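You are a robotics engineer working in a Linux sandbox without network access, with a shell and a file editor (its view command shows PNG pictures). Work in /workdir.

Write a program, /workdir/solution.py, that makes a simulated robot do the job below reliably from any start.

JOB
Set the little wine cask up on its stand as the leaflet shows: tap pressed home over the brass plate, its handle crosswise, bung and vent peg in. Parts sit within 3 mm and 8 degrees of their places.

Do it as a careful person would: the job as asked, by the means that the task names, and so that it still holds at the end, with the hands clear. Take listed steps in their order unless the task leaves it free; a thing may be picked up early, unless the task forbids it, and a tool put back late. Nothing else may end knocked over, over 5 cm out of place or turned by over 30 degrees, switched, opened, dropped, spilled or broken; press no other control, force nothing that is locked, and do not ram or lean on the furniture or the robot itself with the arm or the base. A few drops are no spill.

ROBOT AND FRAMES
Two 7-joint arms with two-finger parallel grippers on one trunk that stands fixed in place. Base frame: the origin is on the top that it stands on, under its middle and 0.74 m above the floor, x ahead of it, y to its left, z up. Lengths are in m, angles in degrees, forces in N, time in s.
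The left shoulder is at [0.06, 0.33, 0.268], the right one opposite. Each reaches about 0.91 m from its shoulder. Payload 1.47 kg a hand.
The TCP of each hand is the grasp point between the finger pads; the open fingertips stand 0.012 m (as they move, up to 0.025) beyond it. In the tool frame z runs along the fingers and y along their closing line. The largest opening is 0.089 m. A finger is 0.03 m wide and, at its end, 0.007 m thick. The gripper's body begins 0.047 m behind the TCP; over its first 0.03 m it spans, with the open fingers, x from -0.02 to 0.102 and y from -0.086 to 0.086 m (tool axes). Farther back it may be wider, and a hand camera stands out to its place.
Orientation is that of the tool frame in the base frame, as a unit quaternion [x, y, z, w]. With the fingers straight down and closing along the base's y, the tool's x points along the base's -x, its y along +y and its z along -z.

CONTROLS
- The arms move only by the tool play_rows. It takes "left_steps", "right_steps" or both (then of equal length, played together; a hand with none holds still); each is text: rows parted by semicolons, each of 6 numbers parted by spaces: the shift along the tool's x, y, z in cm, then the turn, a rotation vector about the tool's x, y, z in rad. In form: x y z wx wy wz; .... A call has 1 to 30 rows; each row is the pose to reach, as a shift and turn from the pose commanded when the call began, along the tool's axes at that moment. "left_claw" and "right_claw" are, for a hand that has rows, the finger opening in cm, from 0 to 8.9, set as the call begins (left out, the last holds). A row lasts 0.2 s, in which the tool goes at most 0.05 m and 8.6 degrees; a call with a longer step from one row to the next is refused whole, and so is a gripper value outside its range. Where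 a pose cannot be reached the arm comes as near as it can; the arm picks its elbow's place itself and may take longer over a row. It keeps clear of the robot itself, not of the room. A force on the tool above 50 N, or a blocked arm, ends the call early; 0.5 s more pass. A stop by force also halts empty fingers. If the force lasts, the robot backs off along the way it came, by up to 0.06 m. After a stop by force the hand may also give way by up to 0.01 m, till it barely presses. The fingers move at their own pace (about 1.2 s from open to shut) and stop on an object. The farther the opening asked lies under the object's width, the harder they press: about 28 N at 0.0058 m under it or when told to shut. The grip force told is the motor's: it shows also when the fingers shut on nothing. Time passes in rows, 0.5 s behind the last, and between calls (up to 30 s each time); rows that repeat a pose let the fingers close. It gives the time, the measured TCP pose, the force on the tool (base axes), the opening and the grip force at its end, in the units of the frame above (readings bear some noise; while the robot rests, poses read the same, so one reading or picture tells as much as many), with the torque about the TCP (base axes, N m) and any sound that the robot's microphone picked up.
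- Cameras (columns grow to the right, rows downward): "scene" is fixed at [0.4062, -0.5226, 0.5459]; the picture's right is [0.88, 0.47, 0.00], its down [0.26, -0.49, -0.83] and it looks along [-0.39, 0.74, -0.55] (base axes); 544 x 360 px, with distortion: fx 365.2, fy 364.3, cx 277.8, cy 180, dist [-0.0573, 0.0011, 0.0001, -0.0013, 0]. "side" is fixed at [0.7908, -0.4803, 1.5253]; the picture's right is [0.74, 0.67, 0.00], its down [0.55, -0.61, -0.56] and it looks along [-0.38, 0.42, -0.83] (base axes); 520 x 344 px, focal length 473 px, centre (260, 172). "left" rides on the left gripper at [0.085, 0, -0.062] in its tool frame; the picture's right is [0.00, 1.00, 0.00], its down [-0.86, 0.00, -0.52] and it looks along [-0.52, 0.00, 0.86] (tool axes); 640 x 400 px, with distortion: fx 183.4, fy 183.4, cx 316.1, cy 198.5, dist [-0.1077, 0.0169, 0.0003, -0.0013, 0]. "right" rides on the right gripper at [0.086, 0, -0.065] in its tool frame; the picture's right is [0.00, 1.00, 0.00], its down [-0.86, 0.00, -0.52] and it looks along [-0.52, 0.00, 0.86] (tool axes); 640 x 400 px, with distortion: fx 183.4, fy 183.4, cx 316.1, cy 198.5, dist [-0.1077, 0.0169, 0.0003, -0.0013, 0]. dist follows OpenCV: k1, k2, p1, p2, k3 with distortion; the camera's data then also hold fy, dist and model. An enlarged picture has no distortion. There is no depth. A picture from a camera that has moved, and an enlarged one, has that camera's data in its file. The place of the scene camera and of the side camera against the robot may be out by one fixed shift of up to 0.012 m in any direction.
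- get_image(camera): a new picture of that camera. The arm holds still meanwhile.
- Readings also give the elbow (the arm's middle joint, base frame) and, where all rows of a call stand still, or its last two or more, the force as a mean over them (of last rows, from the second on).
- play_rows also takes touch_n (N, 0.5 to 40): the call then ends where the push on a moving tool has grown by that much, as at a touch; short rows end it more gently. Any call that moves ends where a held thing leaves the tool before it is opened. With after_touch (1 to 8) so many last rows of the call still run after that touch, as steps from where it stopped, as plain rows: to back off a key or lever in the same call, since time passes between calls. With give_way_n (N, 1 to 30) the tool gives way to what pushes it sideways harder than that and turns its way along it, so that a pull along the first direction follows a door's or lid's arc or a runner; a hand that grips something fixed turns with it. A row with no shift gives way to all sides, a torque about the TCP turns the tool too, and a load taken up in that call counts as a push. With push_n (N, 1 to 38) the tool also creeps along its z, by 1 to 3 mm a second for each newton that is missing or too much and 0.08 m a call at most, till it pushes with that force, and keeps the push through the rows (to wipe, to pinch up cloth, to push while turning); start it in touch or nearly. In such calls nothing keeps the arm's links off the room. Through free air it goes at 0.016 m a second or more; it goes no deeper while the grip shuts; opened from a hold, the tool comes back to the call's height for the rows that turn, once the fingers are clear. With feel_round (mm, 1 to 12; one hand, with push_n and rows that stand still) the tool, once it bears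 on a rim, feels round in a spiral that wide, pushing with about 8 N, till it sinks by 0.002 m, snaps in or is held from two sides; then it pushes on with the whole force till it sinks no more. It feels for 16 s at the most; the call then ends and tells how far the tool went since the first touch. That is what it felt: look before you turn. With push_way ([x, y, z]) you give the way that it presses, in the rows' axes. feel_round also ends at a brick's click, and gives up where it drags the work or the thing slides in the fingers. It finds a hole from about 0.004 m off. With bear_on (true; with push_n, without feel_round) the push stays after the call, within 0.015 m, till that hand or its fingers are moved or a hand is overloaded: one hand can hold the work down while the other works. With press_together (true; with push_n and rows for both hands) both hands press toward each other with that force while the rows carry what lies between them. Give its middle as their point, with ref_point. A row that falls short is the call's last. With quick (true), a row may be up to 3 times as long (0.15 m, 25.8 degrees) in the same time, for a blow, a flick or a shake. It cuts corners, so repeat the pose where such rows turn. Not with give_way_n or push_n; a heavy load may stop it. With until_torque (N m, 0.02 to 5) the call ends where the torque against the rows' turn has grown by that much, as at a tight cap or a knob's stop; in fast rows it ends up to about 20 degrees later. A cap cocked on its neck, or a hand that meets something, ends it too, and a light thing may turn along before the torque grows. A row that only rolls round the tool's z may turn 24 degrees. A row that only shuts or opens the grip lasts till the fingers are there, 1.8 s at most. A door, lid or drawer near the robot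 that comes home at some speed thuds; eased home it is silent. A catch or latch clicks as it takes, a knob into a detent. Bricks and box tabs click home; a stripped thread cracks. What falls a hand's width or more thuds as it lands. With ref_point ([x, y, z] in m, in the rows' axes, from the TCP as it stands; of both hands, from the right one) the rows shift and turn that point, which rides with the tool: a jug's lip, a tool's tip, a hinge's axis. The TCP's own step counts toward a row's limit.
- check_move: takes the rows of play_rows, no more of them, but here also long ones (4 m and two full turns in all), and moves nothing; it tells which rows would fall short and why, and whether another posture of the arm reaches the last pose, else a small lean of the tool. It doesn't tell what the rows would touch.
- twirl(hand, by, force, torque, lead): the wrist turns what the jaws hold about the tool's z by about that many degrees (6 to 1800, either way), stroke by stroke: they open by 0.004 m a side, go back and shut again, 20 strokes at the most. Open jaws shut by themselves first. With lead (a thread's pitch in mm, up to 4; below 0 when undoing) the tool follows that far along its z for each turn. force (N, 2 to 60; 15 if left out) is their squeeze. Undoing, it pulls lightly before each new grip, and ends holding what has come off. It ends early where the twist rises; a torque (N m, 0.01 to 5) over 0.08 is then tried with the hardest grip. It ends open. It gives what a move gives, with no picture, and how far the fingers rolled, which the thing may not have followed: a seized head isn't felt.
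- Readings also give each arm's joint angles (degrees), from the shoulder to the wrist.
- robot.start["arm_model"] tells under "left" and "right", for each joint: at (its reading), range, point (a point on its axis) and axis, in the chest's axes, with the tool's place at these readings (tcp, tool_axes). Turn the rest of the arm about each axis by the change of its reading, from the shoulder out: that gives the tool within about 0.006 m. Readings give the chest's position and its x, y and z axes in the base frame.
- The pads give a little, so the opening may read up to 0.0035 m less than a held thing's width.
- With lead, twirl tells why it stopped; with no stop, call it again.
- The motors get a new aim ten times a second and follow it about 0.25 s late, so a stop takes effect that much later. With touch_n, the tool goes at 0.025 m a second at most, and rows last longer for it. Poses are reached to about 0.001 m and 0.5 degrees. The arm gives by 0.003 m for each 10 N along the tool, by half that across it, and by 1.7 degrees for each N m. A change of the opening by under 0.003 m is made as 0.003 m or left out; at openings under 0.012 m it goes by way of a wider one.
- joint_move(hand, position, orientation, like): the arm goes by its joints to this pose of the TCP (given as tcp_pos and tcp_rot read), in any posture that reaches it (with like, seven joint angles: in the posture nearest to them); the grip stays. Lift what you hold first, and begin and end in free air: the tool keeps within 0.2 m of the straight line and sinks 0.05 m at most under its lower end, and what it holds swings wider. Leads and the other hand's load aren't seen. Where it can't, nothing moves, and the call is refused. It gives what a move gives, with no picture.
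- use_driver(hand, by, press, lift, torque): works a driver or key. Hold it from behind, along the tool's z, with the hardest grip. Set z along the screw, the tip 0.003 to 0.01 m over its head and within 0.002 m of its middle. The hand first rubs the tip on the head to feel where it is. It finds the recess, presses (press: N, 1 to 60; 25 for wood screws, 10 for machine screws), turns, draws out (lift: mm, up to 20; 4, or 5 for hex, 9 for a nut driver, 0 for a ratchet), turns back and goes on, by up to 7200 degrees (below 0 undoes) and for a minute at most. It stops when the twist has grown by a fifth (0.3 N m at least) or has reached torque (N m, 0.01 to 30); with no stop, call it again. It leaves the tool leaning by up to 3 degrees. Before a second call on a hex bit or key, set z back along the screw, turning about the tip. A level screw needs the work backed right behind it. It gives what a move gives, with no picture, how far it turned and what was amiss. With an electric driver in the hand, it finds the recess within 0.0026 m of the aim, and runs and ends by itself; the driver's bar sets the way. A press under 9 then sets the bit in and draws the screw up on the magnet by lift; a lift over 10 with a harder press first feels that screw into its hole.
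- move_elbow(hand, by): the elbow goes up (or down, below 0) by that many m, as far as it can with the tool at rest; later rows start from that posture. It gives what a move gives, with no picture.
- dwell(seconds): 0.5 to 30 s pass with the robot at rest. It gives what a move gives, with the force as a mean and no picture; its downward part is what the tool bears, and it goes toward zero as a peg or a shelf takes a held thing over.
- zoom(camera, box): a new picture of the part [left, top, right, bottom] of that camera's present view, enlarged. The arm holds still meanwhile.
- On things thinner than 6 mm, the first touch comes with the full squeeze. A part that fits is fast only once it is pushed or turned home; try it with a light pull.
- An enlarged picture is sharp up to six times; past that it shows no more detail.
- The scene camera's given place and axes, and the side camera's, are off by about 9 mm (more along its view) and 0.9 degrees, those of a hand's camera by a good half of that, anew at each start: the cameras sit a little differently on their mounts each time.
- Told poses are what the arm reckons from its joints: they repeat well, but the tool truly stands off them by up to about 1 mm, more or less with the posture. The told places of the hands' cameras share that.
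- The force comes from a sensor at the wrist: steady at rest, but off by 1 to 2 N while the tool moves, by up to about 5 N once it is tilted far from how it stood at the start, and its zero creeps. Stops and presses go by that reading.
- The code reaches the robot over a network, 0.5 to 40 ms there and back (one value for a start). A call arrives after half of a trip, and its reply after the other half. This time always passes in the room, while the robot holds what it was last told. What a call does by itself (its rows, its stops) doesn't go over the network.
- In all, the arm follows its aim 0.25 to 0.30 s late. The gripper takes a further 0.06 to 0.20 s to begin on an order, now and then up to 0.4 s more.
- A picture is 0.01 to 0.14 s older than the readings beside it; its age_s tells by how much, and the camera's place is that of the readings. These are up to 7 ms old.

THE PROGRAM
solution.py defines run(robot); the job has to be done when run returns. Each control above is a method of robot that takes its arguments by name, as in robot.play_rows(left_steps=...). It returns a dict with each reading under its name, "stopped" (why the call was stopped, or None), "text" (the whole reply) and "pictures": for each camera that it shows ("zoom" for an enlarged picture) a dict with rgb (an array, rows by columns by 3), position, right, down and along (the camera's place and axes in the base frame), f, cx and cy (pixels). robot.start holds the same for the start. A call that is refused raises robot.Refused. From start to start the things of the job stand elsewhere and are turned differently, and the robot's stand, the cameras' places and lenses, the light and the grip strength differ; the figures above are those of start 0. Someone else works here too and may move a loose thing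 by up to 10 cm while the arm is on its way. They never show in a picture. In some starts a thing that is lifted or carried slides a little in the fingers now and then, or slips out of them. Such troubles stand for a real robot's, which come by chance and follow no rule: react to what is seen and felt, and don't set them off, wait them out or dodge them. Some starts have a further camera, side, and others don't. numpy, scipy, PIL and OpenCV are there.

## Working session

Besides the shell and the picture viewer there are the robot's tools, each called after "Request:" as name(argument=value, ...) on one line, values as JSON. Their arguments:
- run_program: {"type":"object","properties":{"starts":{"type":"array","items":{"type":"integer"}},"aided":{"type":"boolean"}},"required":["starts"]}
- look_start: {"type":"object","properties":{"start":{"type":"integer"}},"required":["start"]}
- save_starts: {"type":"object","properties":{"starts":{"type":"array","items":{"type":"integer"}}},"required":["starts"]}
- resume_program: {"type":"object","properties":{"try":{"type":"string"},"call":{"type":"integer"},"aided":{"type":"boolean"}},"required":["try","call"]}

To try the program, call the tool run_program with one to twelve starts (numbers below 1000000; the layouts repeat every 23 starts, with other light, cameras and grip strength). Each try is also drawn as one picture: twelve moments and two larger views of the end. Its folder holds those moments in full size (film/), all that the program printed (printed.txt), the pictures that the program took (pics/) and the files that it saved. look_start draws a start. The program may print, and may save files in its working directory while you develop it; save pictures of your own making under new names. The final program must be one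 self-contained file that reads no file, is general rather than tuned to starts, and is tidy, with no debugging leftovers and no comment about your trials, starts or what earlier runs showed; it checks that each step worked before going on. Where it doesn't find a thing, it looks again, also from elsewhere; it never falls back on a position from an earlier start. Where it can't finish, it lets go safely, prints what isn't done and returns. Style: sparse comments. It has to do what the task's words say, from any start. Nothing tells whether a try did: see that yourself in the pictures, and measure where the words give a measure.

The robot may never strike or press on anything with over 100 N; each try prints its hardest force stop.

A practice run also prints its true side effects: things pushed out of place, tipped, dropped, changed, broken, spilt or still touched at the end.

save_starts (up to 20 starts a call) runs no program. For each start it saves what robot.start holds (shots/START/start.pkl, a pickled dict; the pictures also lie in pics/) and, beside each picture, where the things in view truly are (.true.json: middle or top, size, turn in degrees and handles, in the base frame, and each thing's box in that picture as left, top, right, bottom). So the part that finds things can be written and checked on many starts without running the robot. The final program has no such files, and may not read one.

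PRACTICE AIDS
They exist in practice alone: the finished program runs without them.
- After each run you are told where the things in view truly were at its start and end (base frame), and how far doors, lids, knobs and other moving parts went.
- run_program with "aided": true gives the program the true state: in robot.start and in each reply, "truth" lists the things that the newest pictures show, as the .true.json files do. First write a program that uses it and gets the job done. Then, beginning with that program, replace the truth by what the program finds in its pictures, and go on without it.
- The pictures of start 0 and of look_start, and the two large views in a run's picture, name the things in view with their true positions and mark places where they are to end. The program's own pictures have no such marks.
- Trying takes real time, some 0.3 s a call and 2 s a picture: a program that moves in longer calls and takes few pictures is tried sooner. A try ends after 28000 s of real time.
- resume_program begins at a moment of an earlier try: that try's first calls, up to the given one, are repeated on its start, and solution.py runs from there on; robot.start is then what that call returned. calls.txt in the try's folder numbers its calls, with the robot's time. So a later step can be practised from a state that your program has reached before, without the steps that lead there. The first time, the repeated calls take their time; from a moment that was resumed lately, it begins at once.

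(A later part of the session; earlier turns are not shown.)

View /workdir/m.png

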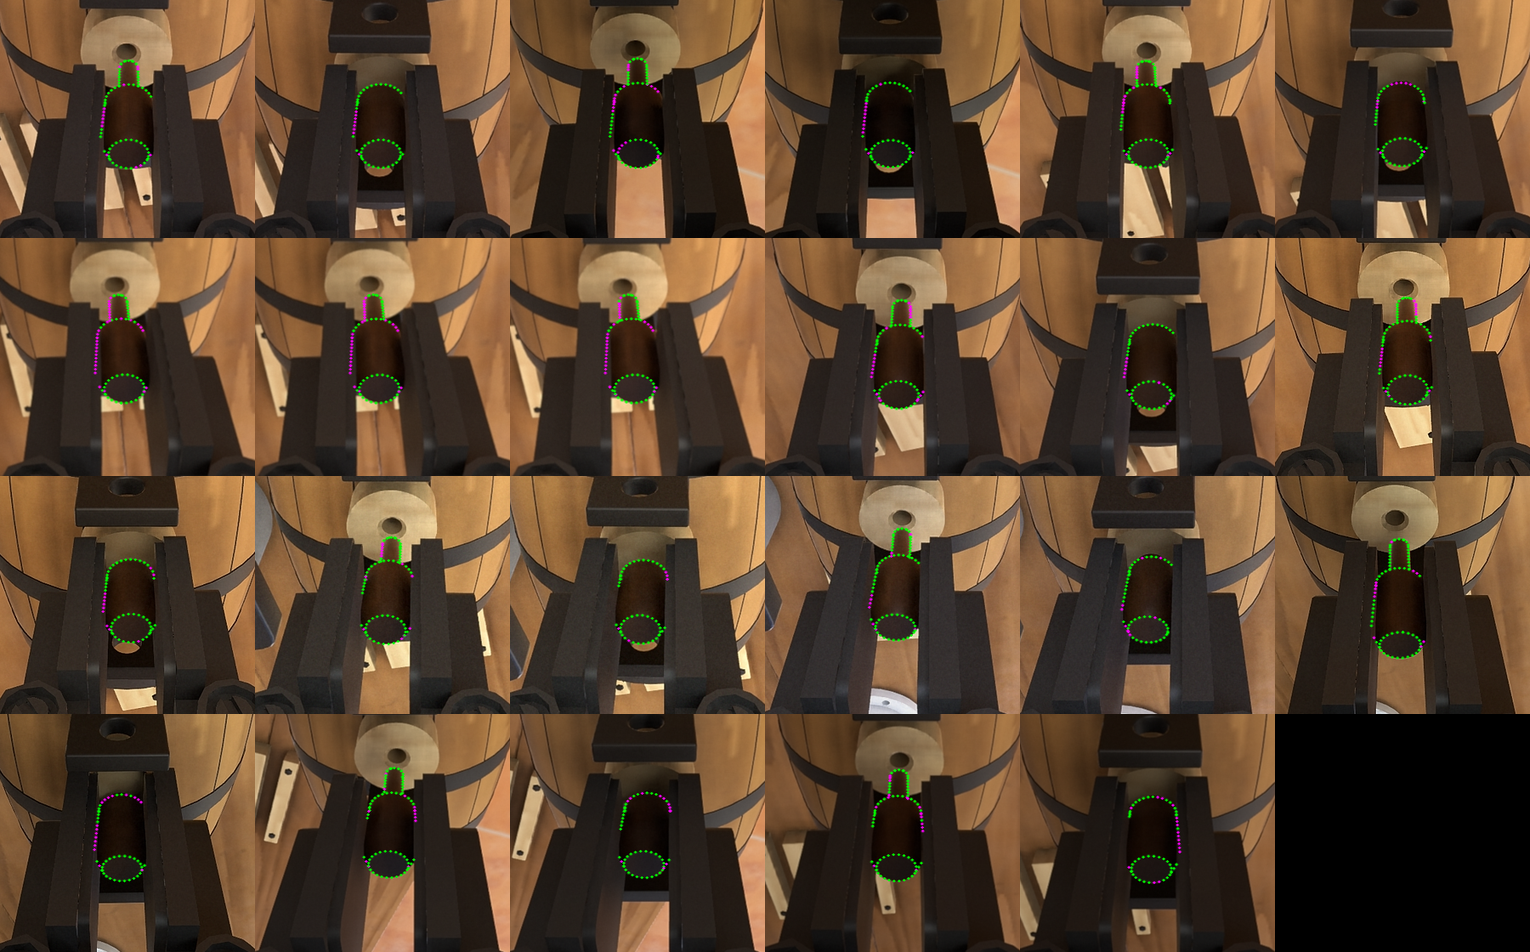

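```bash
cd /workdir; wc -l dev/p*.py dev/dbg.py; cat dev/p1_geo.py dev/p2_shapes.py
```

```text
  226 dev/p1_geo.py
  135 dev/p2_shapes.py
  242 dev/p3_vision.py
  154 dev/p4_arm.py
  505 dev/p5_job.py
   26 dev/plan0.py
   76 dev/dbg.py
 1364 total
"""Sets the table cask up on its stand, in the leaflet's order.

Parts are found by fitting their edges to the hand cameras' pictures. The right hand builds the stand, lays the cask
on it and steadies it; the left hand fits tap, handle, bung and vent peg. Poses are 4x4 matrices in the base frame.
"""
from functools import partial
from itertools import chain, islice

import cv2
import numpy as np
from scipy.optimize import least_squares
from scipy.spatial import ConvexHull
from scipy.spatial.transform import Rotation

MM = 1e-3
X, Y, Z = np.eye(3)
inv, norm = np.linalg.inv, np.linalg.norm


class Trouble(Exception):
    """A step did not work."""


class Blocked(Trouble):
    """The robot refused a move."""


def attempt(action, *args, failure=Trouble):
    try:
        action(*args)
    except failure:
        return False
    return True


def shift(x=0.0, y=0.0, z=0.0):
    T = np.eye(4)
    T[:3, 3] = x, y, z
    return T


def turn(axis, degrees):
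    T = np.eye(4)
    T[:3, :3] = cv2.Rodrigues(np.asarray(axis, float) * np.radians(degrees))[0]
    return T


def frame(origin, axes):
    T = shift(*origin)
    T[:3, :3] = Rotation.from_matrix(np.array(axes).T).as_matrix()
    return T


def twist(v):
    return shift(*v[:3]) @ turn(v[3:], 180 / np.pi)


def untwist(T):
    return np.r_[T[:3, 3], Rotation.from_matrix(T[:3, :3]).as_rotvec()]


def flat(x, y, z, yaw):
    return shift(x, y, z) @ turn(Z, yaw)


def raised(T, height):
    return shift(0, 0, height) @ T


def hanging(point, yaw, lean=0.0):
    """Tool pose with the fingers down, the camera toward the bearing yaw and the wrist leaning that way too."""
    return flat(*point, yaw) @ turn(X, 180) @ turn(Y, -lean)


def bearing(T):
    return np.degrees(np.arctan2(T[1, 0], T[0, 0]))


def tilt(T):
    return np.degrees(np.arccos(np.clip(T[2, 2], -1, 1)))


def wrap(degrees, period=360):
    return (degrees + period / 2) % period - period / 2


def facing(T, yaw, period):
    """Of the poses that look alike every period degrees about their z, the one whose bearing is nearest to yaw."""
    return T @ turn(Z, period * np.round(wrap(yaw - bearing(T)) / period))


def apply(T, points):
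    return np.asarray(points) @ T[:3, :3].T + T[:3, 3]


def unit(v):
    return v / np.maximum(norm(v, axis=-1, keepdims=True), 1e-12)


def apart(A, B):
    """Distance and angle between two poses."""
    v = untwist(inv(A) @ B)
    return norm(v[:3]), np.degrees(norm(v[3:]))


def spread(x=0, y=0, z=0, roll=0, pitch=0, yaw=0):
    """Uncertainty of a pose along its own axes, given in mm and degrees."""
    return np.r_[np.array([x, y, z]) * MM, np.radians([roll, pitch, yaw])]


def across(axis):
    u = unit(np.cross(axis, Y if abs(axis[1]) < 0.9 else X))
    return u, np.cross(axis, u)


class Shape:
    """Edges, round surfaces and convex solids of a part; built in mm, kept in m."""

    def __init__(self, name, step):
        self.name, self.step = name, step
        self.points, self.ways = np.zeros((0, 3)), np.zeros((0, 3))
        self.corners, self.solids, self.cones = np.zeros((0, 3)), [], []

    def _add(self, points, ways):
        self.points = np.vstack([self.points, points * MM])
        self.ways = np.vstack([self.ways, ways])

    def _stations(self, length, least=1):
        n = max(least, round(length / self.step))
        return (np.arange(n)[:, None] + 0.5) / n

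    def line(self, a, b):
        a, b = np.array(a, float), np.array(b, float)
        t = self._stations(norm(b - a), 2)
        self._add(a + (0.04 + 0.92 * t) * (b - a), np.tile(unit(b - a), (len(t), 1)))

    def outline(self, points):
        for a, b in zip(points, points[1:] + points[:1]):
            self.line(a, b)

    def rect(self, x, y, z):
        self.outline([(x[0], y[0], z), (x[1], y[0], z), (x[1], y[1], z), (x[0], y[1], z)])

    def ring(self, centre, axis, radius):
        u, w = across(axis)
        a = 2 * np.pi * self._stations(2 * np.pi * radius, 10)
        self._add(np.array(centre) + radius * (np.cos(a) * u + np.sin(a) * w), np.cos(a) * w - np.sin(a) * u)

    def solid(self, points):
        points = np.array(points, float) * MM
        self.corners = np.vstack([self.corners, points])
        self.solids.append(np.unique(ConvexHull(points).equations.round(7), axis=0))

    def block(self, x, y, z):
        self.solid([(a, b, c) for a in x for b in y for c in z])

    def box(self, x, y, z, foot=True):
        self.block(x, y, z)
        for c in z if foot else z[1:]:
            self.rect(x, y, c)
        for a in x:
            for b in y:
                self.line((a, b, z[0]), (a, b, z[1]))

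    def rounded(self, x, y, z, radius):
        """A box with rounded edges, which show only as outlines."""
        ends = np.array([x, y, z]) + (radius, -radius)
        corners = np.array([(a, b, c) for a in ends[0] for b in ends[1] for c in ends[2]])
        for k, axis in enumerate((X, Y, Z)):
            t = self._stations(ends[k, 1] - ends[k, 0]) * (ends[k, 1] - ends[k, 0])
            for start in corners[corners[:, k] == ends[k, 0]]:
                self.cones.append(((start + t * axis) * MM, np.full_like(t, radius * MM), 0, axis))
        ways = unit(np.array([(a, b, c) for a in (-1, 0, 1) for b in (-1, 0, 1) for c in (-1, 0, 1)], float))
        self.solid((corners[:, None] + radius * ways).reshape(-1, 3))

    def plate(self, profile, half, pieces, smooth=()):
        """A profile in x and z, drawn out along y; pieces are its convex parts, smooth the x where it has no corner."""
        for y in (-half, half):
            self.outline([(x, y, z) for x, z in profile])
        for x, z in profile:
            if abs(x) not in smooth:
                self.line((x, -half, z), (x, half, z))
        for piece in pieces:
            self.solid([(x, y, z) for x, z in piece for y in (-half, half)])

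    def turned(self, origin, axis, profile, rings=None):
        """A convex body of revolution from (station, radius) pairs."""
        origin = np.array(origin, float)
        u, w = across(axis)
        for k in range(len(profile)) if rings is None else rings:
            self.ring(origin + profile[k][0] * axis, axis, profile[k][1])
        for (t0, r0), (t1, r1) in zip(profile, profile[1:]):
            s = self._stations(t1 - t0)
            self.cones.append(((origin + (t0 + s * (t1 - t0)) * axis) * MM, (r0 + s * (r1 - r0)) * MM,
                               (r1 - r0) / (t1 - t0), axis))
        self.solid([origin + t * axis + r * (np.cos(a) * u + np.sin(a) * w)
                    for t, r in profile for a in np.arange(16) * np.pi / 8])

    def edges(self, eye):
        """Edge points and their directions, with the outlines of round surfaces as seen from eye."""
        points, ways = [self.points], [self.ways]
        for centres, radii, slope, axis in self.cones:
            d = eye - centres
            height = d @ axis[:, None]
            out = d - height * axis
            cos = (radii + slope * height) / np.maximum(norm(out, axis=1, keepdims=True), 1e-9)
            ok = abs(cos[:, 0]) < 0.98
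            cos, out = cos[ok], unit(out[ok])
            for side in (-1, 1):
                radial = cos * out + side * np.sqrt(1 - cos ** 2) * np.cross(axis, out)
                points.append(centres[ok] + radii[ok] * radial)
                ways.append(unit(axis + slope * radial))
        return np.vstack(points), np.vstack(ways)

    def hides(self, eye, points, margin):
        """Which points lie behind the solids, grown by margin."""
        hidden = np.zeros(len(points), bool)
        rays = points - eye
        for planes in self.solids:
            start = planes[:, :3] @ eye + planes[:, 3] - margin
            rate = rays @ planes[:, :3].T
            t = -start / np.where(abs(rate) < 1e-12, 1e-12, rate)
            enter = np.where(rate <= -1e-12, t, 0).max(1)
            leave = np.where(rate > -1e-12, t, 1).min(1)
            hidden |= np.maximum(enter, 0) < np.minimum(leave, 1)
        return hidden


SLOTS = (-65, 15)


def make_base():
    s = Shape("base", 5)
    s.block((-110, 110), (-60, 60), (0, 20))
    s.rect((-110, 110), (-60, 60), 20)
    s.ring((75, 0, 20.5), Z, 25.8)
    s.step = 2.5
    for x in SLOTS:
        s.rect((x - 6.35, x + 6.35), (-25.4, 25.4), 20)
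    return s


def make_saddle():
    s = Shape("saddle", 2.5)
    horn = [(6.8, 49), (19.5, 52), (31, 58.7), (40.3, 68), (46, 68)]
    half = [(6.8, 29)] + horn + [(46, 15), (25, 15), (25, 0)]
    pieces = [[(-25, 0), (25, 0), (25, 29), (-25, 29)]]
    for side in (-1, 1):
        pieces += [[(side * a[0], 15), (side * a[0], a[1]), (side * b[0], b[1]), (side * (b[0] + 1e-3), 15)]
                   for a, b in zip(horn, horn[1:])]
        pieces.append([(side * 6.8, 15), (side * 6.8, 49), (side * 46, 58), (side * 46, 15)])
    s.plate(half + [(-x, z) for x, z in half[::-1]], 6, pieces, smooth=(19.5, 31))
    return s


def make_rail():
    s = Shape("rail", 3)
    half = [(58, 20), (58, 0), (46.7, 0), (46.7, 7.3), (33.3, 7.3), (33.3, 0)]
    s.plate(half + [(-x, z) for x, z in half[::-1]], 6, [[(-58, 7.3), (58, 7.3), (58, 20), (-58, 20)]])
    for x in ((-58, -46.7), (-33.3, 33.3), (46.7, 58)):
        s.block(x, (-6, 6), (0, 20))
    return s


def make_rack():
    s = Shape("rack", 4)
    for y in ((-54.5, -42.5), (-27.5, 27.5), (42.5, 54.5)):
        s.block((-49.7, 49.7), y, (0, 15))
        s.rect((-49.7, 49.7), y, 15)
        for x in (-40, 40):
            s.ring((x, sum(y) / 2, 17), Z, 3.1)
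    return s


def cask_radius(x):
    return 52 - 7.8 * (x / 70) ** 2


def make_cask():
    s = Shape("cask", 5)
    s.turned((0, 0, 0), X, [(x, cask_radius(x)) for x in np.linspace(-70, 70, 9)], rings=[])
    for hoop_edge in (20, 29.1, 58, 69.2):
        for side in (-1, 1):
            s.ring((side * hoop_edge, 0, 0), X, cask_radius(hoop_edge))
    s.step = 2
    for lug in ((-27, -22), (22, 27)):
        s.box(lug, (-10.6, 10.6), (51.5, 75), foot=False)
    s.ring((0, 0, 51.7), Z, 8.37)
    return s


def make_tray():
    s = Shape("tray", 5)
    s.block((-110, 110), (-22, 22), (0, 18))
    s.rect((-110, 110), (-22, 22), 18)
    return s


def make_tap():
    s = Shape("tap", 1.5)
    s.turned((0, 0, 0), Z, [(-9.1, 9), (12, 9)])
    s.ring((0, 0, 12), Z, 6.35)
    s.turned((0, 0, 0), Z, [(-29, 5), (-9.1, 5)], rings=[0])
    s.turned((0, 0, 0), -X, [(7, 7), (30, 7)], rings=[1])
    s.turned((0, 0, 0), -X, [(30, 7), (32, 9), (36, 9)], rings=[1, 2])
    s.turned((0, 0, 0), -X, [(36, 5.5), (47, 5.5), (49, 4.2)], rings=[2])
    return s


def make_handle():
    s = Shape("handle", 1.5)
    s.rounded((-4, 4), (-15, 15), (4, 20), 1.7)
    s.turned((0, 0, 0), Z, [(0, 7), (4, 7)])
    s.turned((0, 0, 0), Z, [(-16, 3.7), (-14.8, 4.7), (0, 4.7)], rings=[1])
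    return s


def make_bung():
    s = Shape("bung", 1.5)
    s.turned((0, 0, 0), Z, [(0, 13), (12, 13)])
    s.ring((0, 0, 12), Z, 4.15)
    s.turned((0, 0, 0), Z, [(-13, 7), (-11.5, 8), (0, 8)], rings=[0])
    return s


def make_peg():
    s = Shape("vent peg", 1.2)
    s.turned((0, 0, 0), Z, [(0, 5.9), (13, 6.5), (17, 4.5)], rings=[0, 2])
    s.turned((0, 0, 0), Z, [(-15, 1.8), (-14, 2.5), (0, 2.5)], rings=[1])
    return s


def make_head():
    s = Shape("cask head", 4)
    s.ring((70, 0, 0), X, 44.3)
    s.ring((70, 0, 0), X, 38)
    s.step = 0.7
    s.ring((60, 0, -20), X, 5.85)
    s.corners = s.points
    return s


def fingertip(opening):
    """How far the fingertips stand beyond the TCP; the linkage swings them forward as they close."""
    return np.sqrt(0.055 ** 2 - (opening / 2 - 0.0089) ** 2) - 0.030


def make_gripper(opening):
    s = Shape("gripper", 5)
    w, tip = opening / 2 / MM, fingertip(opening) / MM
    for side in (-1, 1):
        s.solid([(x, side * y, z) for x in (-15.5, 15.5)
                 for y, z in ((w, tip), (w + 8, tip), (w, tip - 42), (w + 16, tip - 42))])
        s.solid([(x, side * y, z) for x in (-19, 19)
                 for y, z in ((w + 4, tip - 40), (w + 26, tip - 36), (w + 45, tip - 62), (10, -70), (60, -70))])
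    s.block((-40, 39), (-60, 60), (-200, -46))
    return s


BASE, SADDLE, RAIL, RACK, CASK, TRAY = make_base(), make_saddle(), make_rail(), make_rack(), make_cask(), make_tray()
HEAD, TAP, HANDLE, BUNG, PEG = make_head(), make_tap(), make_handle(), make_bung(), make_peg()
```

```bash
cd /workdir; cat dev/p3_vision.py
```

```text
BINS = 8


def edge_maps(image):
    """For each edge direction, a map from 0 to 1 of how clearly a sharp edge runs through each pixel."""
    gx = cv2.Sobel(image, cv2.CV_32F, 1, 0, ksize=1)
    gy = cv2.Sobel(image, cv2.CV_32F, 0, 1, ksize=1)
    maps = []
    for a in np.arange(BINS) * np.pi / BINS:
        c, s = np.cos(a), np.sin(a)
        along, beside = np.zeros((2, 9, 9), np.float32)
        for t in range(-3, 4):
            along[round(4 + t * c), round(4 - t * s)] += 1 / 7
        for t in (-4, 4):
            beside[round(4 + t * s), round(4 + t * c)] = 0.4
        g = cv2.filter2D(cv2.addWeighted(gx, c, gy, s, 0), -1, along)
        g = np.sqrt(cv2.transform(g * g, np.ones((1, 3), np.float32)))
        maps.append(np.maximum(0, g - cv2.filter2D(g, -1, beside)))
    maps = np.array(maps)
    maps *= maps >= 0.75 * maps.max(0)
    return maps / (maps + 5.0)


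def edge_bin(normals):
    return np.round(np.arctan2(normals[:, 1], normals[:, 0]) * BINS / np.pi).astype(int) % BINS


class View:
    """A picture with its camera; mount is the correction of the camera's told pose."""

    def __init__(self, picture, mount, tool=None, opening=0.0):
        self.image = cv2.GaussianBlur(np.asarray(picture["rgb"], np.float32), (0, 0), 0.8)
        self.size = np.array(self.image.shape[1::-1])
        self.focal = np.array([picture["f"], picture.get("fy", picture["f"])])
        self.centre = np.array([picture["cx"], picture["cy"]]) - 0.5
        self.dist = np.array(picture.get("dist", np.zeros(5)), float)
        self.told = frame(picture["position"], [picture[k] for k in ("right", "down", "along")])
        self.mount, self.tool, self.opening = mount, tool, opening
        self.hand = [] if tool is None else [(make_gripper(opening), tool)]
        self._maps = None

    @property
    def pose(self):
        return self.told @ self.mount

    @property
    def maps(self):
        if self._maps is None:
            self._maps = edge_maps(self.image)
        return self._maps

    def pixels(self, C):
        """Pixels of points given in the camera's frame; far off the picture where it can't see them."""
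        xy = C[..., :2] / np.maximum(C[..., 2:], 1e-3)
        x, y = xy[..., 0], xy[..., 1]
        r = np.minimum(x * x + y * y, 7.0)
        k1, k2, p1, p2 = self.dist[:4]
        bent = xy * (1 + k1 * r + k2 * r * r)[..., None]
        bent += np.stack([2 * p1 * x * y + p2 * (r + 2 * x * x), p1 * (r + 2 * y * y) + 2 * p2 * x * y], -1)
        return np.where(C[..., 2:] > 0.01, np.clip(bent * self.focal + self.centre, -9999, 9999), -9999)

    def project(self, points):
        return self.pixels(apply(inv(self.pose), points))

    def inside(self, uv):
        return ((uv > 5) & (uv < self.size - 6)).all(-1)

    def sample(self, uv):
        uv = uv.astype(np.float32)
        return cv2.remap(self.image, uv[..., 0], uv[..., 1], cv2.INTER_LINEAR, borderMode=cv2.BORDER_REPLICATE)

    def sees(self, points, others=()):
        ok = self.inside(self.project(points))
        for shape, T in list(others) + self.hand:
            back = inv(T)
            ok[ok] = ~shape.hides(apply(back, self.pose[:3, 3]), apply(back, points[ok]), 0.3 * MM)
        return ok

    def trace(self, shape, T, others=()):
        """The visible edge points of a part: pixels, edge normals, and pixel motion for twists of the part."""
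        eye = apply(inv(T), self.pose[:3, 3])
        P, D = shape.edges(eye)
        ok = self.sees(apply(T, P), others)
        ok[ok] = ~shape.hides(eye, P[ok], -0.15 * MM)
        ok &= norm(np.cross(unit(P - eye), D), axis=1) > 0.2
        M = inv(self.pose) @ T
        P, D, R = P[ok], D[ok], M[:3, :3]
        C = apply(M, P)
        uv = self.pixels(C)
        rate = np.stack([(self.pixels(C + 1e-6 * e) - uv) / 1e-6 for e in (X, Y, Z)], -1)
        tangent = unit(np.einsum("nij,nj->ni", rate, D @ R.T))
        return uv, tangent[:, ::-1] * (-1, 1), np.concatenate([rate @ R, np.cross(P[:, None], rate @ R)], 2)

    def nearest_edges(self, uv, normals, reach):
        """Offset along each normal to the likeliest edge within about reach pixels, and its strength from 0 to 1."""
        steps = np.arange(-reach - 5, reach + 5.1, 0.5)
        lines = uv[:, None] + steps[:, None] * normals[:, None]
        tangents = (normals[:, ::-1] * (-1, 1))[:, None]
        profile = np.mean([self.sample(lines + t * tangents) for t in (-3, -1.5, 0, 1.5, 3)], 0)
        slope = norm(profile[:, 4:] - profile[:, :-4], axis=2)
        sharp = np.maximum(0, slope[:, 7:-7] - 0.8 * np.minimum(slope[:, :-14], slope[:, 14:]))
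        slope, steps = slope[:, 6:-6], steps[9:-9]
        peak = (slope[:, 1:-1] >= slope[:, :-2]) & (slope[:, 1:-1] >= slope[:, 2:])
        strength = peak * sharp / (sharp + 5.0)
        i, k = np.arange(len(uv)), (strength * np.exp(-0.5 * (steps / reach) ** 2)).argmax(1)
        a, b, c = slope[i, k], slope[i, k + 1], slope[i, k + 2]
        return steps[k] + 0.25 * np.clip((a - c) / np.minimum(a - 2 * b + c, -1e-6), -1, 1), strength[i, k]


def scan(views, shape, T, sigma, others):
    """The best match on a grid over the pose's three least certain freedoms."""
    traces = [(view, *view.trace(shape, T, others)) for view in views]
    traces = [t for t in traces if len(t[1])]
    if not traces:
        return T
    motion = np.sqrt(np.mean(np.concatenate([t[3] for t in traces]) ** 2, (0, 1)) * 2) * sigma
    free = [k for k in np.argsort(-motion)[:3] if motion[k] > 0.8]
    if not free:
        return T
    step = max(1.5, (np.prod(5 * motion[free]) / 12000) ** (1 / len(free)))
    axes = [np.arange(-n, n + 1) * step / m for m in motion[free] for n in [int(2.5 * m / step + 0.5)]]
    grid = np.stack(np.meshgrid(*axes), -1).reshape(-1, len(free))
    score, count = np.zeros(len(grid)), 0
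    for view, uv, normals, rate in traces:
        some = slice(None, None, 1 + len(uv) // 350)
        width = 2 * int(step / 2 + 0.3) + 1
        maps = np.array([cv2.blur(cv2.dilate(m, np.ones((width, width))), (3, 3)) for m in view.maps])
        moved = uv[some] + np.tensordot(grid * sigma[free], rate[some][:, :, free], (1, 2))
        at = np.clip(moved + 0.5, 0, view.size - 1).astype(np.int32)
        score += maps[edge_bin(normals[some]), at[..., 1], at[..., 0]].sum(1)
        count += at.shape[1]
    v = np.zeros(6)
    v[free] = grid[np.argmax(score / count - 0.004 * (grid ** 2).sum(1))] * sigma[free]
    return T @ twist(v)


def refine(views, shape, T, prior, sigma, others, reaches=(5, 4, 3, 2, 2)):
    """Robust least squares on the offsets of the edges."""
    for reach in reaches:
        rows = [np.zeros((0, 8))]
        for view in views:
            uv, normals, rate = view.trace(shape, T, others)
            if len(uv):
                rows.append(np.column_stack([*view.nearest_edges(uv, normals, reach),
                                             np.einsum("ni,nij->nj", normals, rate) * sigma]))
        rows = np.vstack(rows)
        offset, strength, J = rows[:, 0], rows[:, 1], rows[:, 2:]
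        sofar = np.divide(untwist(inv(prior) @ T), sigma, out=np.zeros(6), where=sigma > 0)
        v = np.zeros(6)
        for width in (1.0, 0.6, 0.4, 0.4):
            w = 0.5 * strength ** 2 / (1 + ((offset - J @ v) / (width * reach)) ** 2) ** 2
            v = np.linalg.solve(J.T @ (J * w[:, None]) + np.eye(6), J.T @ (w * offset) - sofar)
        T = T @ twist(v * sigma)
    return T


def edge_hits(views, shape, T, others):
    """From 0 to 1 for each visible edge point: how well it lies on an edge; and how far it faces the part's x and y."""
    hits, weights = [np.zeros(0)], [np.zeros((0, 2))]
    for view in views:
        uv, normals, rate = view.trace(shape, T, others)
        if len(uv):
            offset, strength = view.nearest_edges(uv, normals, 2)
            hits.append(np.minimum(1, strength / 0.6) * np.exp(-0.5 * (offset / 1.2) ** 2))
            weights.append(unit(np.einsum("ni,nij->nj", normals, rate[:, :, :3]))[:, :2] ** 2)
    return np.concatenate(hits), np.concatenate(weights)


def match(views, shape, T, others=()):
    """From 0 to 1: how well the part's visible edges lie on edges in the pictures, also those that run crosswise."""
    hits, weights = edge_hits(views, shape, T, others)
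    overall = hits.sum() / max(len(hits), 30)
    return (overall + min((hits @ weights + 2 * overall) / (weights.sum(0) + 2))) / 2


def support(views, shape, T, others=()):
    """Like match, but summed, so that a pose gains nothing by hiding edges."""
    return (edge_hits(views, shape, T, others)[0] - 0.4).sum()


def fit(views, shape, T, sigma, others=()):
    """Pose of a part near T, and its match."""
    found = refine(views, shape, scan(views, shape, T, sigma, others), T, sigma, others)
    return found, match(views, shape, found, others)


def candidates(view, shape, rest, centre, radius, period, count=4):
    """Likely poses of a part that stands on the bench as rest tells, from plan views at its edges' heights."""
    cell = 1.25 * MM
    P, D = shape.edges(apply(inv(rest), Z))
    ok = ~shape.hides(apply(inv(rest), Z), P, -0.15 * MM)
    P, D = apply(rest, P[ok]), D[ok] @ rest[:3, :3].T
    ok = abs(D[:, 2]) < 0.6
    some = slice(None, None, 1 + ok.sum() // 160)
    P, D = P[ok][some], D[ok][some]
    heights, level = np.unique(np.round((P[:, 2] - P[:, 2].max()) / 0.006) * 0.006 + P[:, 2].max(), return_inverse=True)
    margin, half = int(norm(P[:, :2], axis=1).max() / cell) + 2, int(radius / cell)
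    ticks = np.arange(-half - margin, half + margin + 1) * cell
    xy = np.stack(np.meshgrid(centre[0] + ticks, centre[1] + ticks), -1)
    maps = []
    for z in heights:
        uv = view.project(np.dstack([xy, np.full(xy.shape[:2], z)]))
        found = edge_maps(view.sample(uv)) * view.inside(uv)
        near = np.array([cv2.blur(cv2.dilate(m, np.ones((3, 3))), (3, 3)) for m in found])
        maps.append(near - 0.7 * np.array([cv2.blur(m, (15, 15)) for m in near]))
    best = np.full((half + 1, half + 1), -9.0)
    yaws = np.zeros_like(best)
    for yaw in np.arange(0, period, min(15, 250 / margin)):
        R = turn(Z, yaw)[:2, :2]
        score = np.zeros_like(best, np.float32)
        cells = np.round(P[:, :2] @ R.T / cell).astype(int) + margin
        for (i, j), k, b in zip(cells, level, edge_bin((D[:, :2] @ R.T)[:, ::-1] * (-1, 1))):
            score += maps[k][b, j:j + 2 * half + 1:2, i:i + 2 * half + 1:2]
        yaws[score > best] = yaw
        best = np.maximum(best, score)
    poses = []
    for _ in range(count):
        j, i = np.unravel_index(best.argmax(), best.shape)
        poses.append(flat(centre[0] + (2 * i - half) * cell, centre[1] + (2 * j - half) * cell, 0, yaws[j, i]) @ rest)
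        best[max(0, j - 4):j + 5, max(0, i - 4):i + 5] = -9
    return poses


def camera_mount(sightings, shape):
    """Mount correction that reconciles (view, fitted pose) pairs of one part on the bench; the part's pose, the misfit."""
    marks = shape.points[::8]
    seen = [apply(inv(view.pose) @ T, marks) for view, T in sightings]
    first = sightings[0][1]

    def part(v):
        return flat(first[0, 3] + v[6], first[1, 3] + v[7], 0, bearing(first) + np.degrees(v[8]))

    def misfit(v):
        rows = []
        for (view, _), C in zip(sightings, seen):
            D = apply(inv(view.told @ twist(v[:6])) @ part(v), marks)
            rows.append((unit(D) - unit(C)) * norm(C, axis=1, keepdims=True) / MM)
        return np.r_[np.concatenate(rows).ravel(), v[:6] / spread(5, 5, 10, 0.5, 0.5, 0.5)]
    best = least_squares(misfit, np.zeros(9), x_scale=0.01)
    return twist(best.x[:6]), part(best.x), np.sqrt(3 * np.mean(best.fun[:-6] ** 2)) * MM
```

```bash
cd /workdir; cat dev/p4_arm.py
```

```text
POSTURES = {"right": (40, 0, 40, 130, 0, 58, 40), "left": (45, -25, -60, 155, 160, -38, -80)}
POSTURE_WEIGHTS = np.array([0.3, 0.3, 0.5, 0.1, 1, 0.1, 0]) * 0.02


class Arm:
    """One arm with its gripper and hand camera."""

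    def __init__(self, robot, side, readings):
        self.robot, self.side, self.readings = robot, side, readings
        model, chest = readings["arm_model"][side], np.array(readings["chest position"])
        self.zero, self.limits = np.array(model["at"]), np.array(model["range"]).T
        self.joints = list(zip(chest + model["point"], unit(np.array(model["axis"]))))
        self.home = frame(chest + model["tcp"], model["tool_axes"])
        self.mount, self.calibrated = np.eye(4), False
        self.lens = View(readings["pictures"][side], self.mount)
        self.rig = inv(self.pose) @ self.lens.told
        self.column = self.joints[0][0][:2]
        self.aim, self.load, self.heard, self.free = self.pose, None, "", np.zeros(3)

    def read(self, name):
        return np.array(self.readings[f"{self.side}_{name}"], float)

    @property
    def pose(self):
        return frame(self.read("tcp_pos"), Rotation.from_quat(self.read("tcp_rot")).as_matrix().T)

    @property
    def opening(self):
        return float(self.read("opening"))

    @property
    def force(self):
        return self.read("ft_force") - self.free

    def tare(self):
        self.free = self.read("ft_force")

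    def call(self, control, **args):
        try:
            reply = getattr(self.robot, control)(**args)
        except self.robot.Refused as refusal:
            raise Blocked(f"the {self.side} arm refused: {refusal}") from None
        self.readings.update(reply)
        self.heard += str(reply.get("heard") or "")
        if self.load and self.opening < self.load.width - 0.005:
            part, self.aim = self.unload(), self.pose
            part.put(flat(*part.pose[:2, 3], 0, bearing(part.pose)) @ part.rest)
            raise Trouble(f"the {part.shape.name} left the fingers")
        return reply

    def unload(self, onto=None):
        part, self.load = self.load, None
        part.put(part.pose, onto)
        return part

    def forward(self, angles):
        T = np.eye(4)
        for (point, axis), angle in zip(self.joints, angles - self.zero):
            T = T @ shift(*point) @ turn(axis, angle) @ shift(*-point)
        return T @ self.home

    def posture(self, T):
        """Joint angles for a tool pose, close to this arm's working posture."""
        usual = np.array(POSTURES[self.side], float)

        def misfit(q, margin):
            v = untwist(inv(T) @ self.forward(q))
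            room = np.minimum(q - self.limits[0], self.limits[1] - q)
            return np.r_[3000 * v[:3], 1000 * v[3:], POSTURE_WEIGHTS * (q - usual), 0.2 * np.maximum(0, margin - room)]
        q = usual.copy()
        q[6] += bearing(inv(self.forward(usual)) @ T)
        for margin in (np.r_[[6] * 6, -720], 6):
            q = least_squares(misfit, q, args=(margin,), x_scale=30, max_nfev=60).x
            q[6] = wrap(q[6])
        return q

    def reaches(self, T):
        q = self.posture(T)
        return max(apart(T, self.forward(q))) < 0.01 and min(np.minimum(q - self.limits[0], self.limits[1] - q)) > 2

    def halfway(self, T):
        """The middle of the way to T, which keeps clear of the arm's own column."""
        half = (self.pose[:3, 3] + T[:3, 3]) / 2
        out = half[:2] - self.column
        if apart(self.pose, T)[0] > 0.12 and norm(out) < 0.21:
            half[:2] = self.column + 0.21 * unit(np.array([abs(out[0]), out[1]]))
        return half

    def travel(self, T, splits=2):
        """Through free air by the joints, in legs that stay near the direct way."""
        angles, goal = self.read("joint angles"), self.posture(T)
        midway = self.forward((angles + goal) / 2)
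        off = midway[:3, 3] - self.halfway(T)
        if splits and (norm(off) > 0.04 or off[2] < -0.01) and abs(goal[4] - angles[4]) < 90:
            attempt(self.travel, shift(*-off) @ midway, splits - 1, failure=Blocked)
            return self.travel(T, splits - 1)
        self.call("joint_move", hand=self.side, position=T[:3, 3].tolist(), like=goal.tolist(),
                  orientation=Rotation.from_matrix(T[:3, :3]).as_quat().tolist())
        self.aim = T

    def rows(self, poses):
        rows = [untwist(inv(self.aim) @ T) * (100, 100, 100, 1, 1, 1) for T in poses]
        return {f"{self.side}_steps": ";".join(" ".join(f"{v:.5f}" for v in row) for row in rows)}

    def play(self, poses, opening=None, **options):
        """Runs through tool poses, one a row; tells whether the call was stopped."""
        options.update(self.rows(poses))
        if opening is not None:
            options[f"{self.side}_claw"] = 100 * opening
        stopped = bool(self.call("play_rows", **options)["stopped"])
        distance, angle = apart(poses[-1], self.pose)
        astray = (distance > 1.3 * MM or angle > 0.8) and norm(self.force) < 3
        self.aim = self.pose if stopped or astray or "push_n" in options else poses[-1]
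        return stopped

    def move(self, T, step=0.02, **options):
        """In a straight line, about step a row."""
        v = untwist(inv(self.aim) @ T)
        n = int(np.clip(np.ceil(max(norm(v[:3]) / step, np.degrees(norm(v[3:])) / 6)), 1, 30))
        return self.play([self.aim @ twist(v * k / n) for k in range(1, n + 1)], **options)

    def nudge(self, by):
        """A short step, then a rest for a steady force reading."""
        self.play([shift(*by) @ self.aim] * 3)

    def lean(self, down, anchor):
        """A nudge downward that sheds sideways force and keeps the tool over anchor."""
        aside = self.force / 5 * MM + (anchor - self.pose)[:3, 3] / 2
        self.nudge(np.r_[np.clip(aside[:2], -MM, MM), -down])

    def rise(self, height, step=0.02):
        self.move(raised(self.aim, height), step)

    def grip(self, opening):
        if abs(opening - self.opening) > 0.002 or opening == 0:
            self.play([self.aim] * 2, opening)

    def look(self):
        return View(self.call("get_image", camera=self.side)["pictures"][self.side], self.mount, self.pose, self.opening)

    def close_up(self, points, margin=0.006):
        """An enlarged picture of these points."""
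        C = apply(inv(self.pose @ self.rig @ self.mount), points)
        size, uv = self.lens.size, np.clip(self.lens.pixels(C[C[:, 2] > 0.02]), 0, self.lens.size)
        if not len(uv):
            return self.look()
        scale = self.lens.focal[0] / max(np.median(C[:, 2]), 0.05)
        half = (uv.max(0) - uv.min(0)) / 2 + margin * scale
        half = size * np.clip(max(*half / size, 0.1 * MM * scale), 1 / 12, 0.5)
        middle = np.clip((uv.max(0) + uv.min(0)) / 2, half, size - half)
        box = np.clip(np.r_[middle - half, middle + half], 0, np.r_[size, size]).tolist()
        return View(self.call("zoom", camera=self.side, box=box)["pictures"]["zoom"], self.mount, self.pose, self.opening)
```

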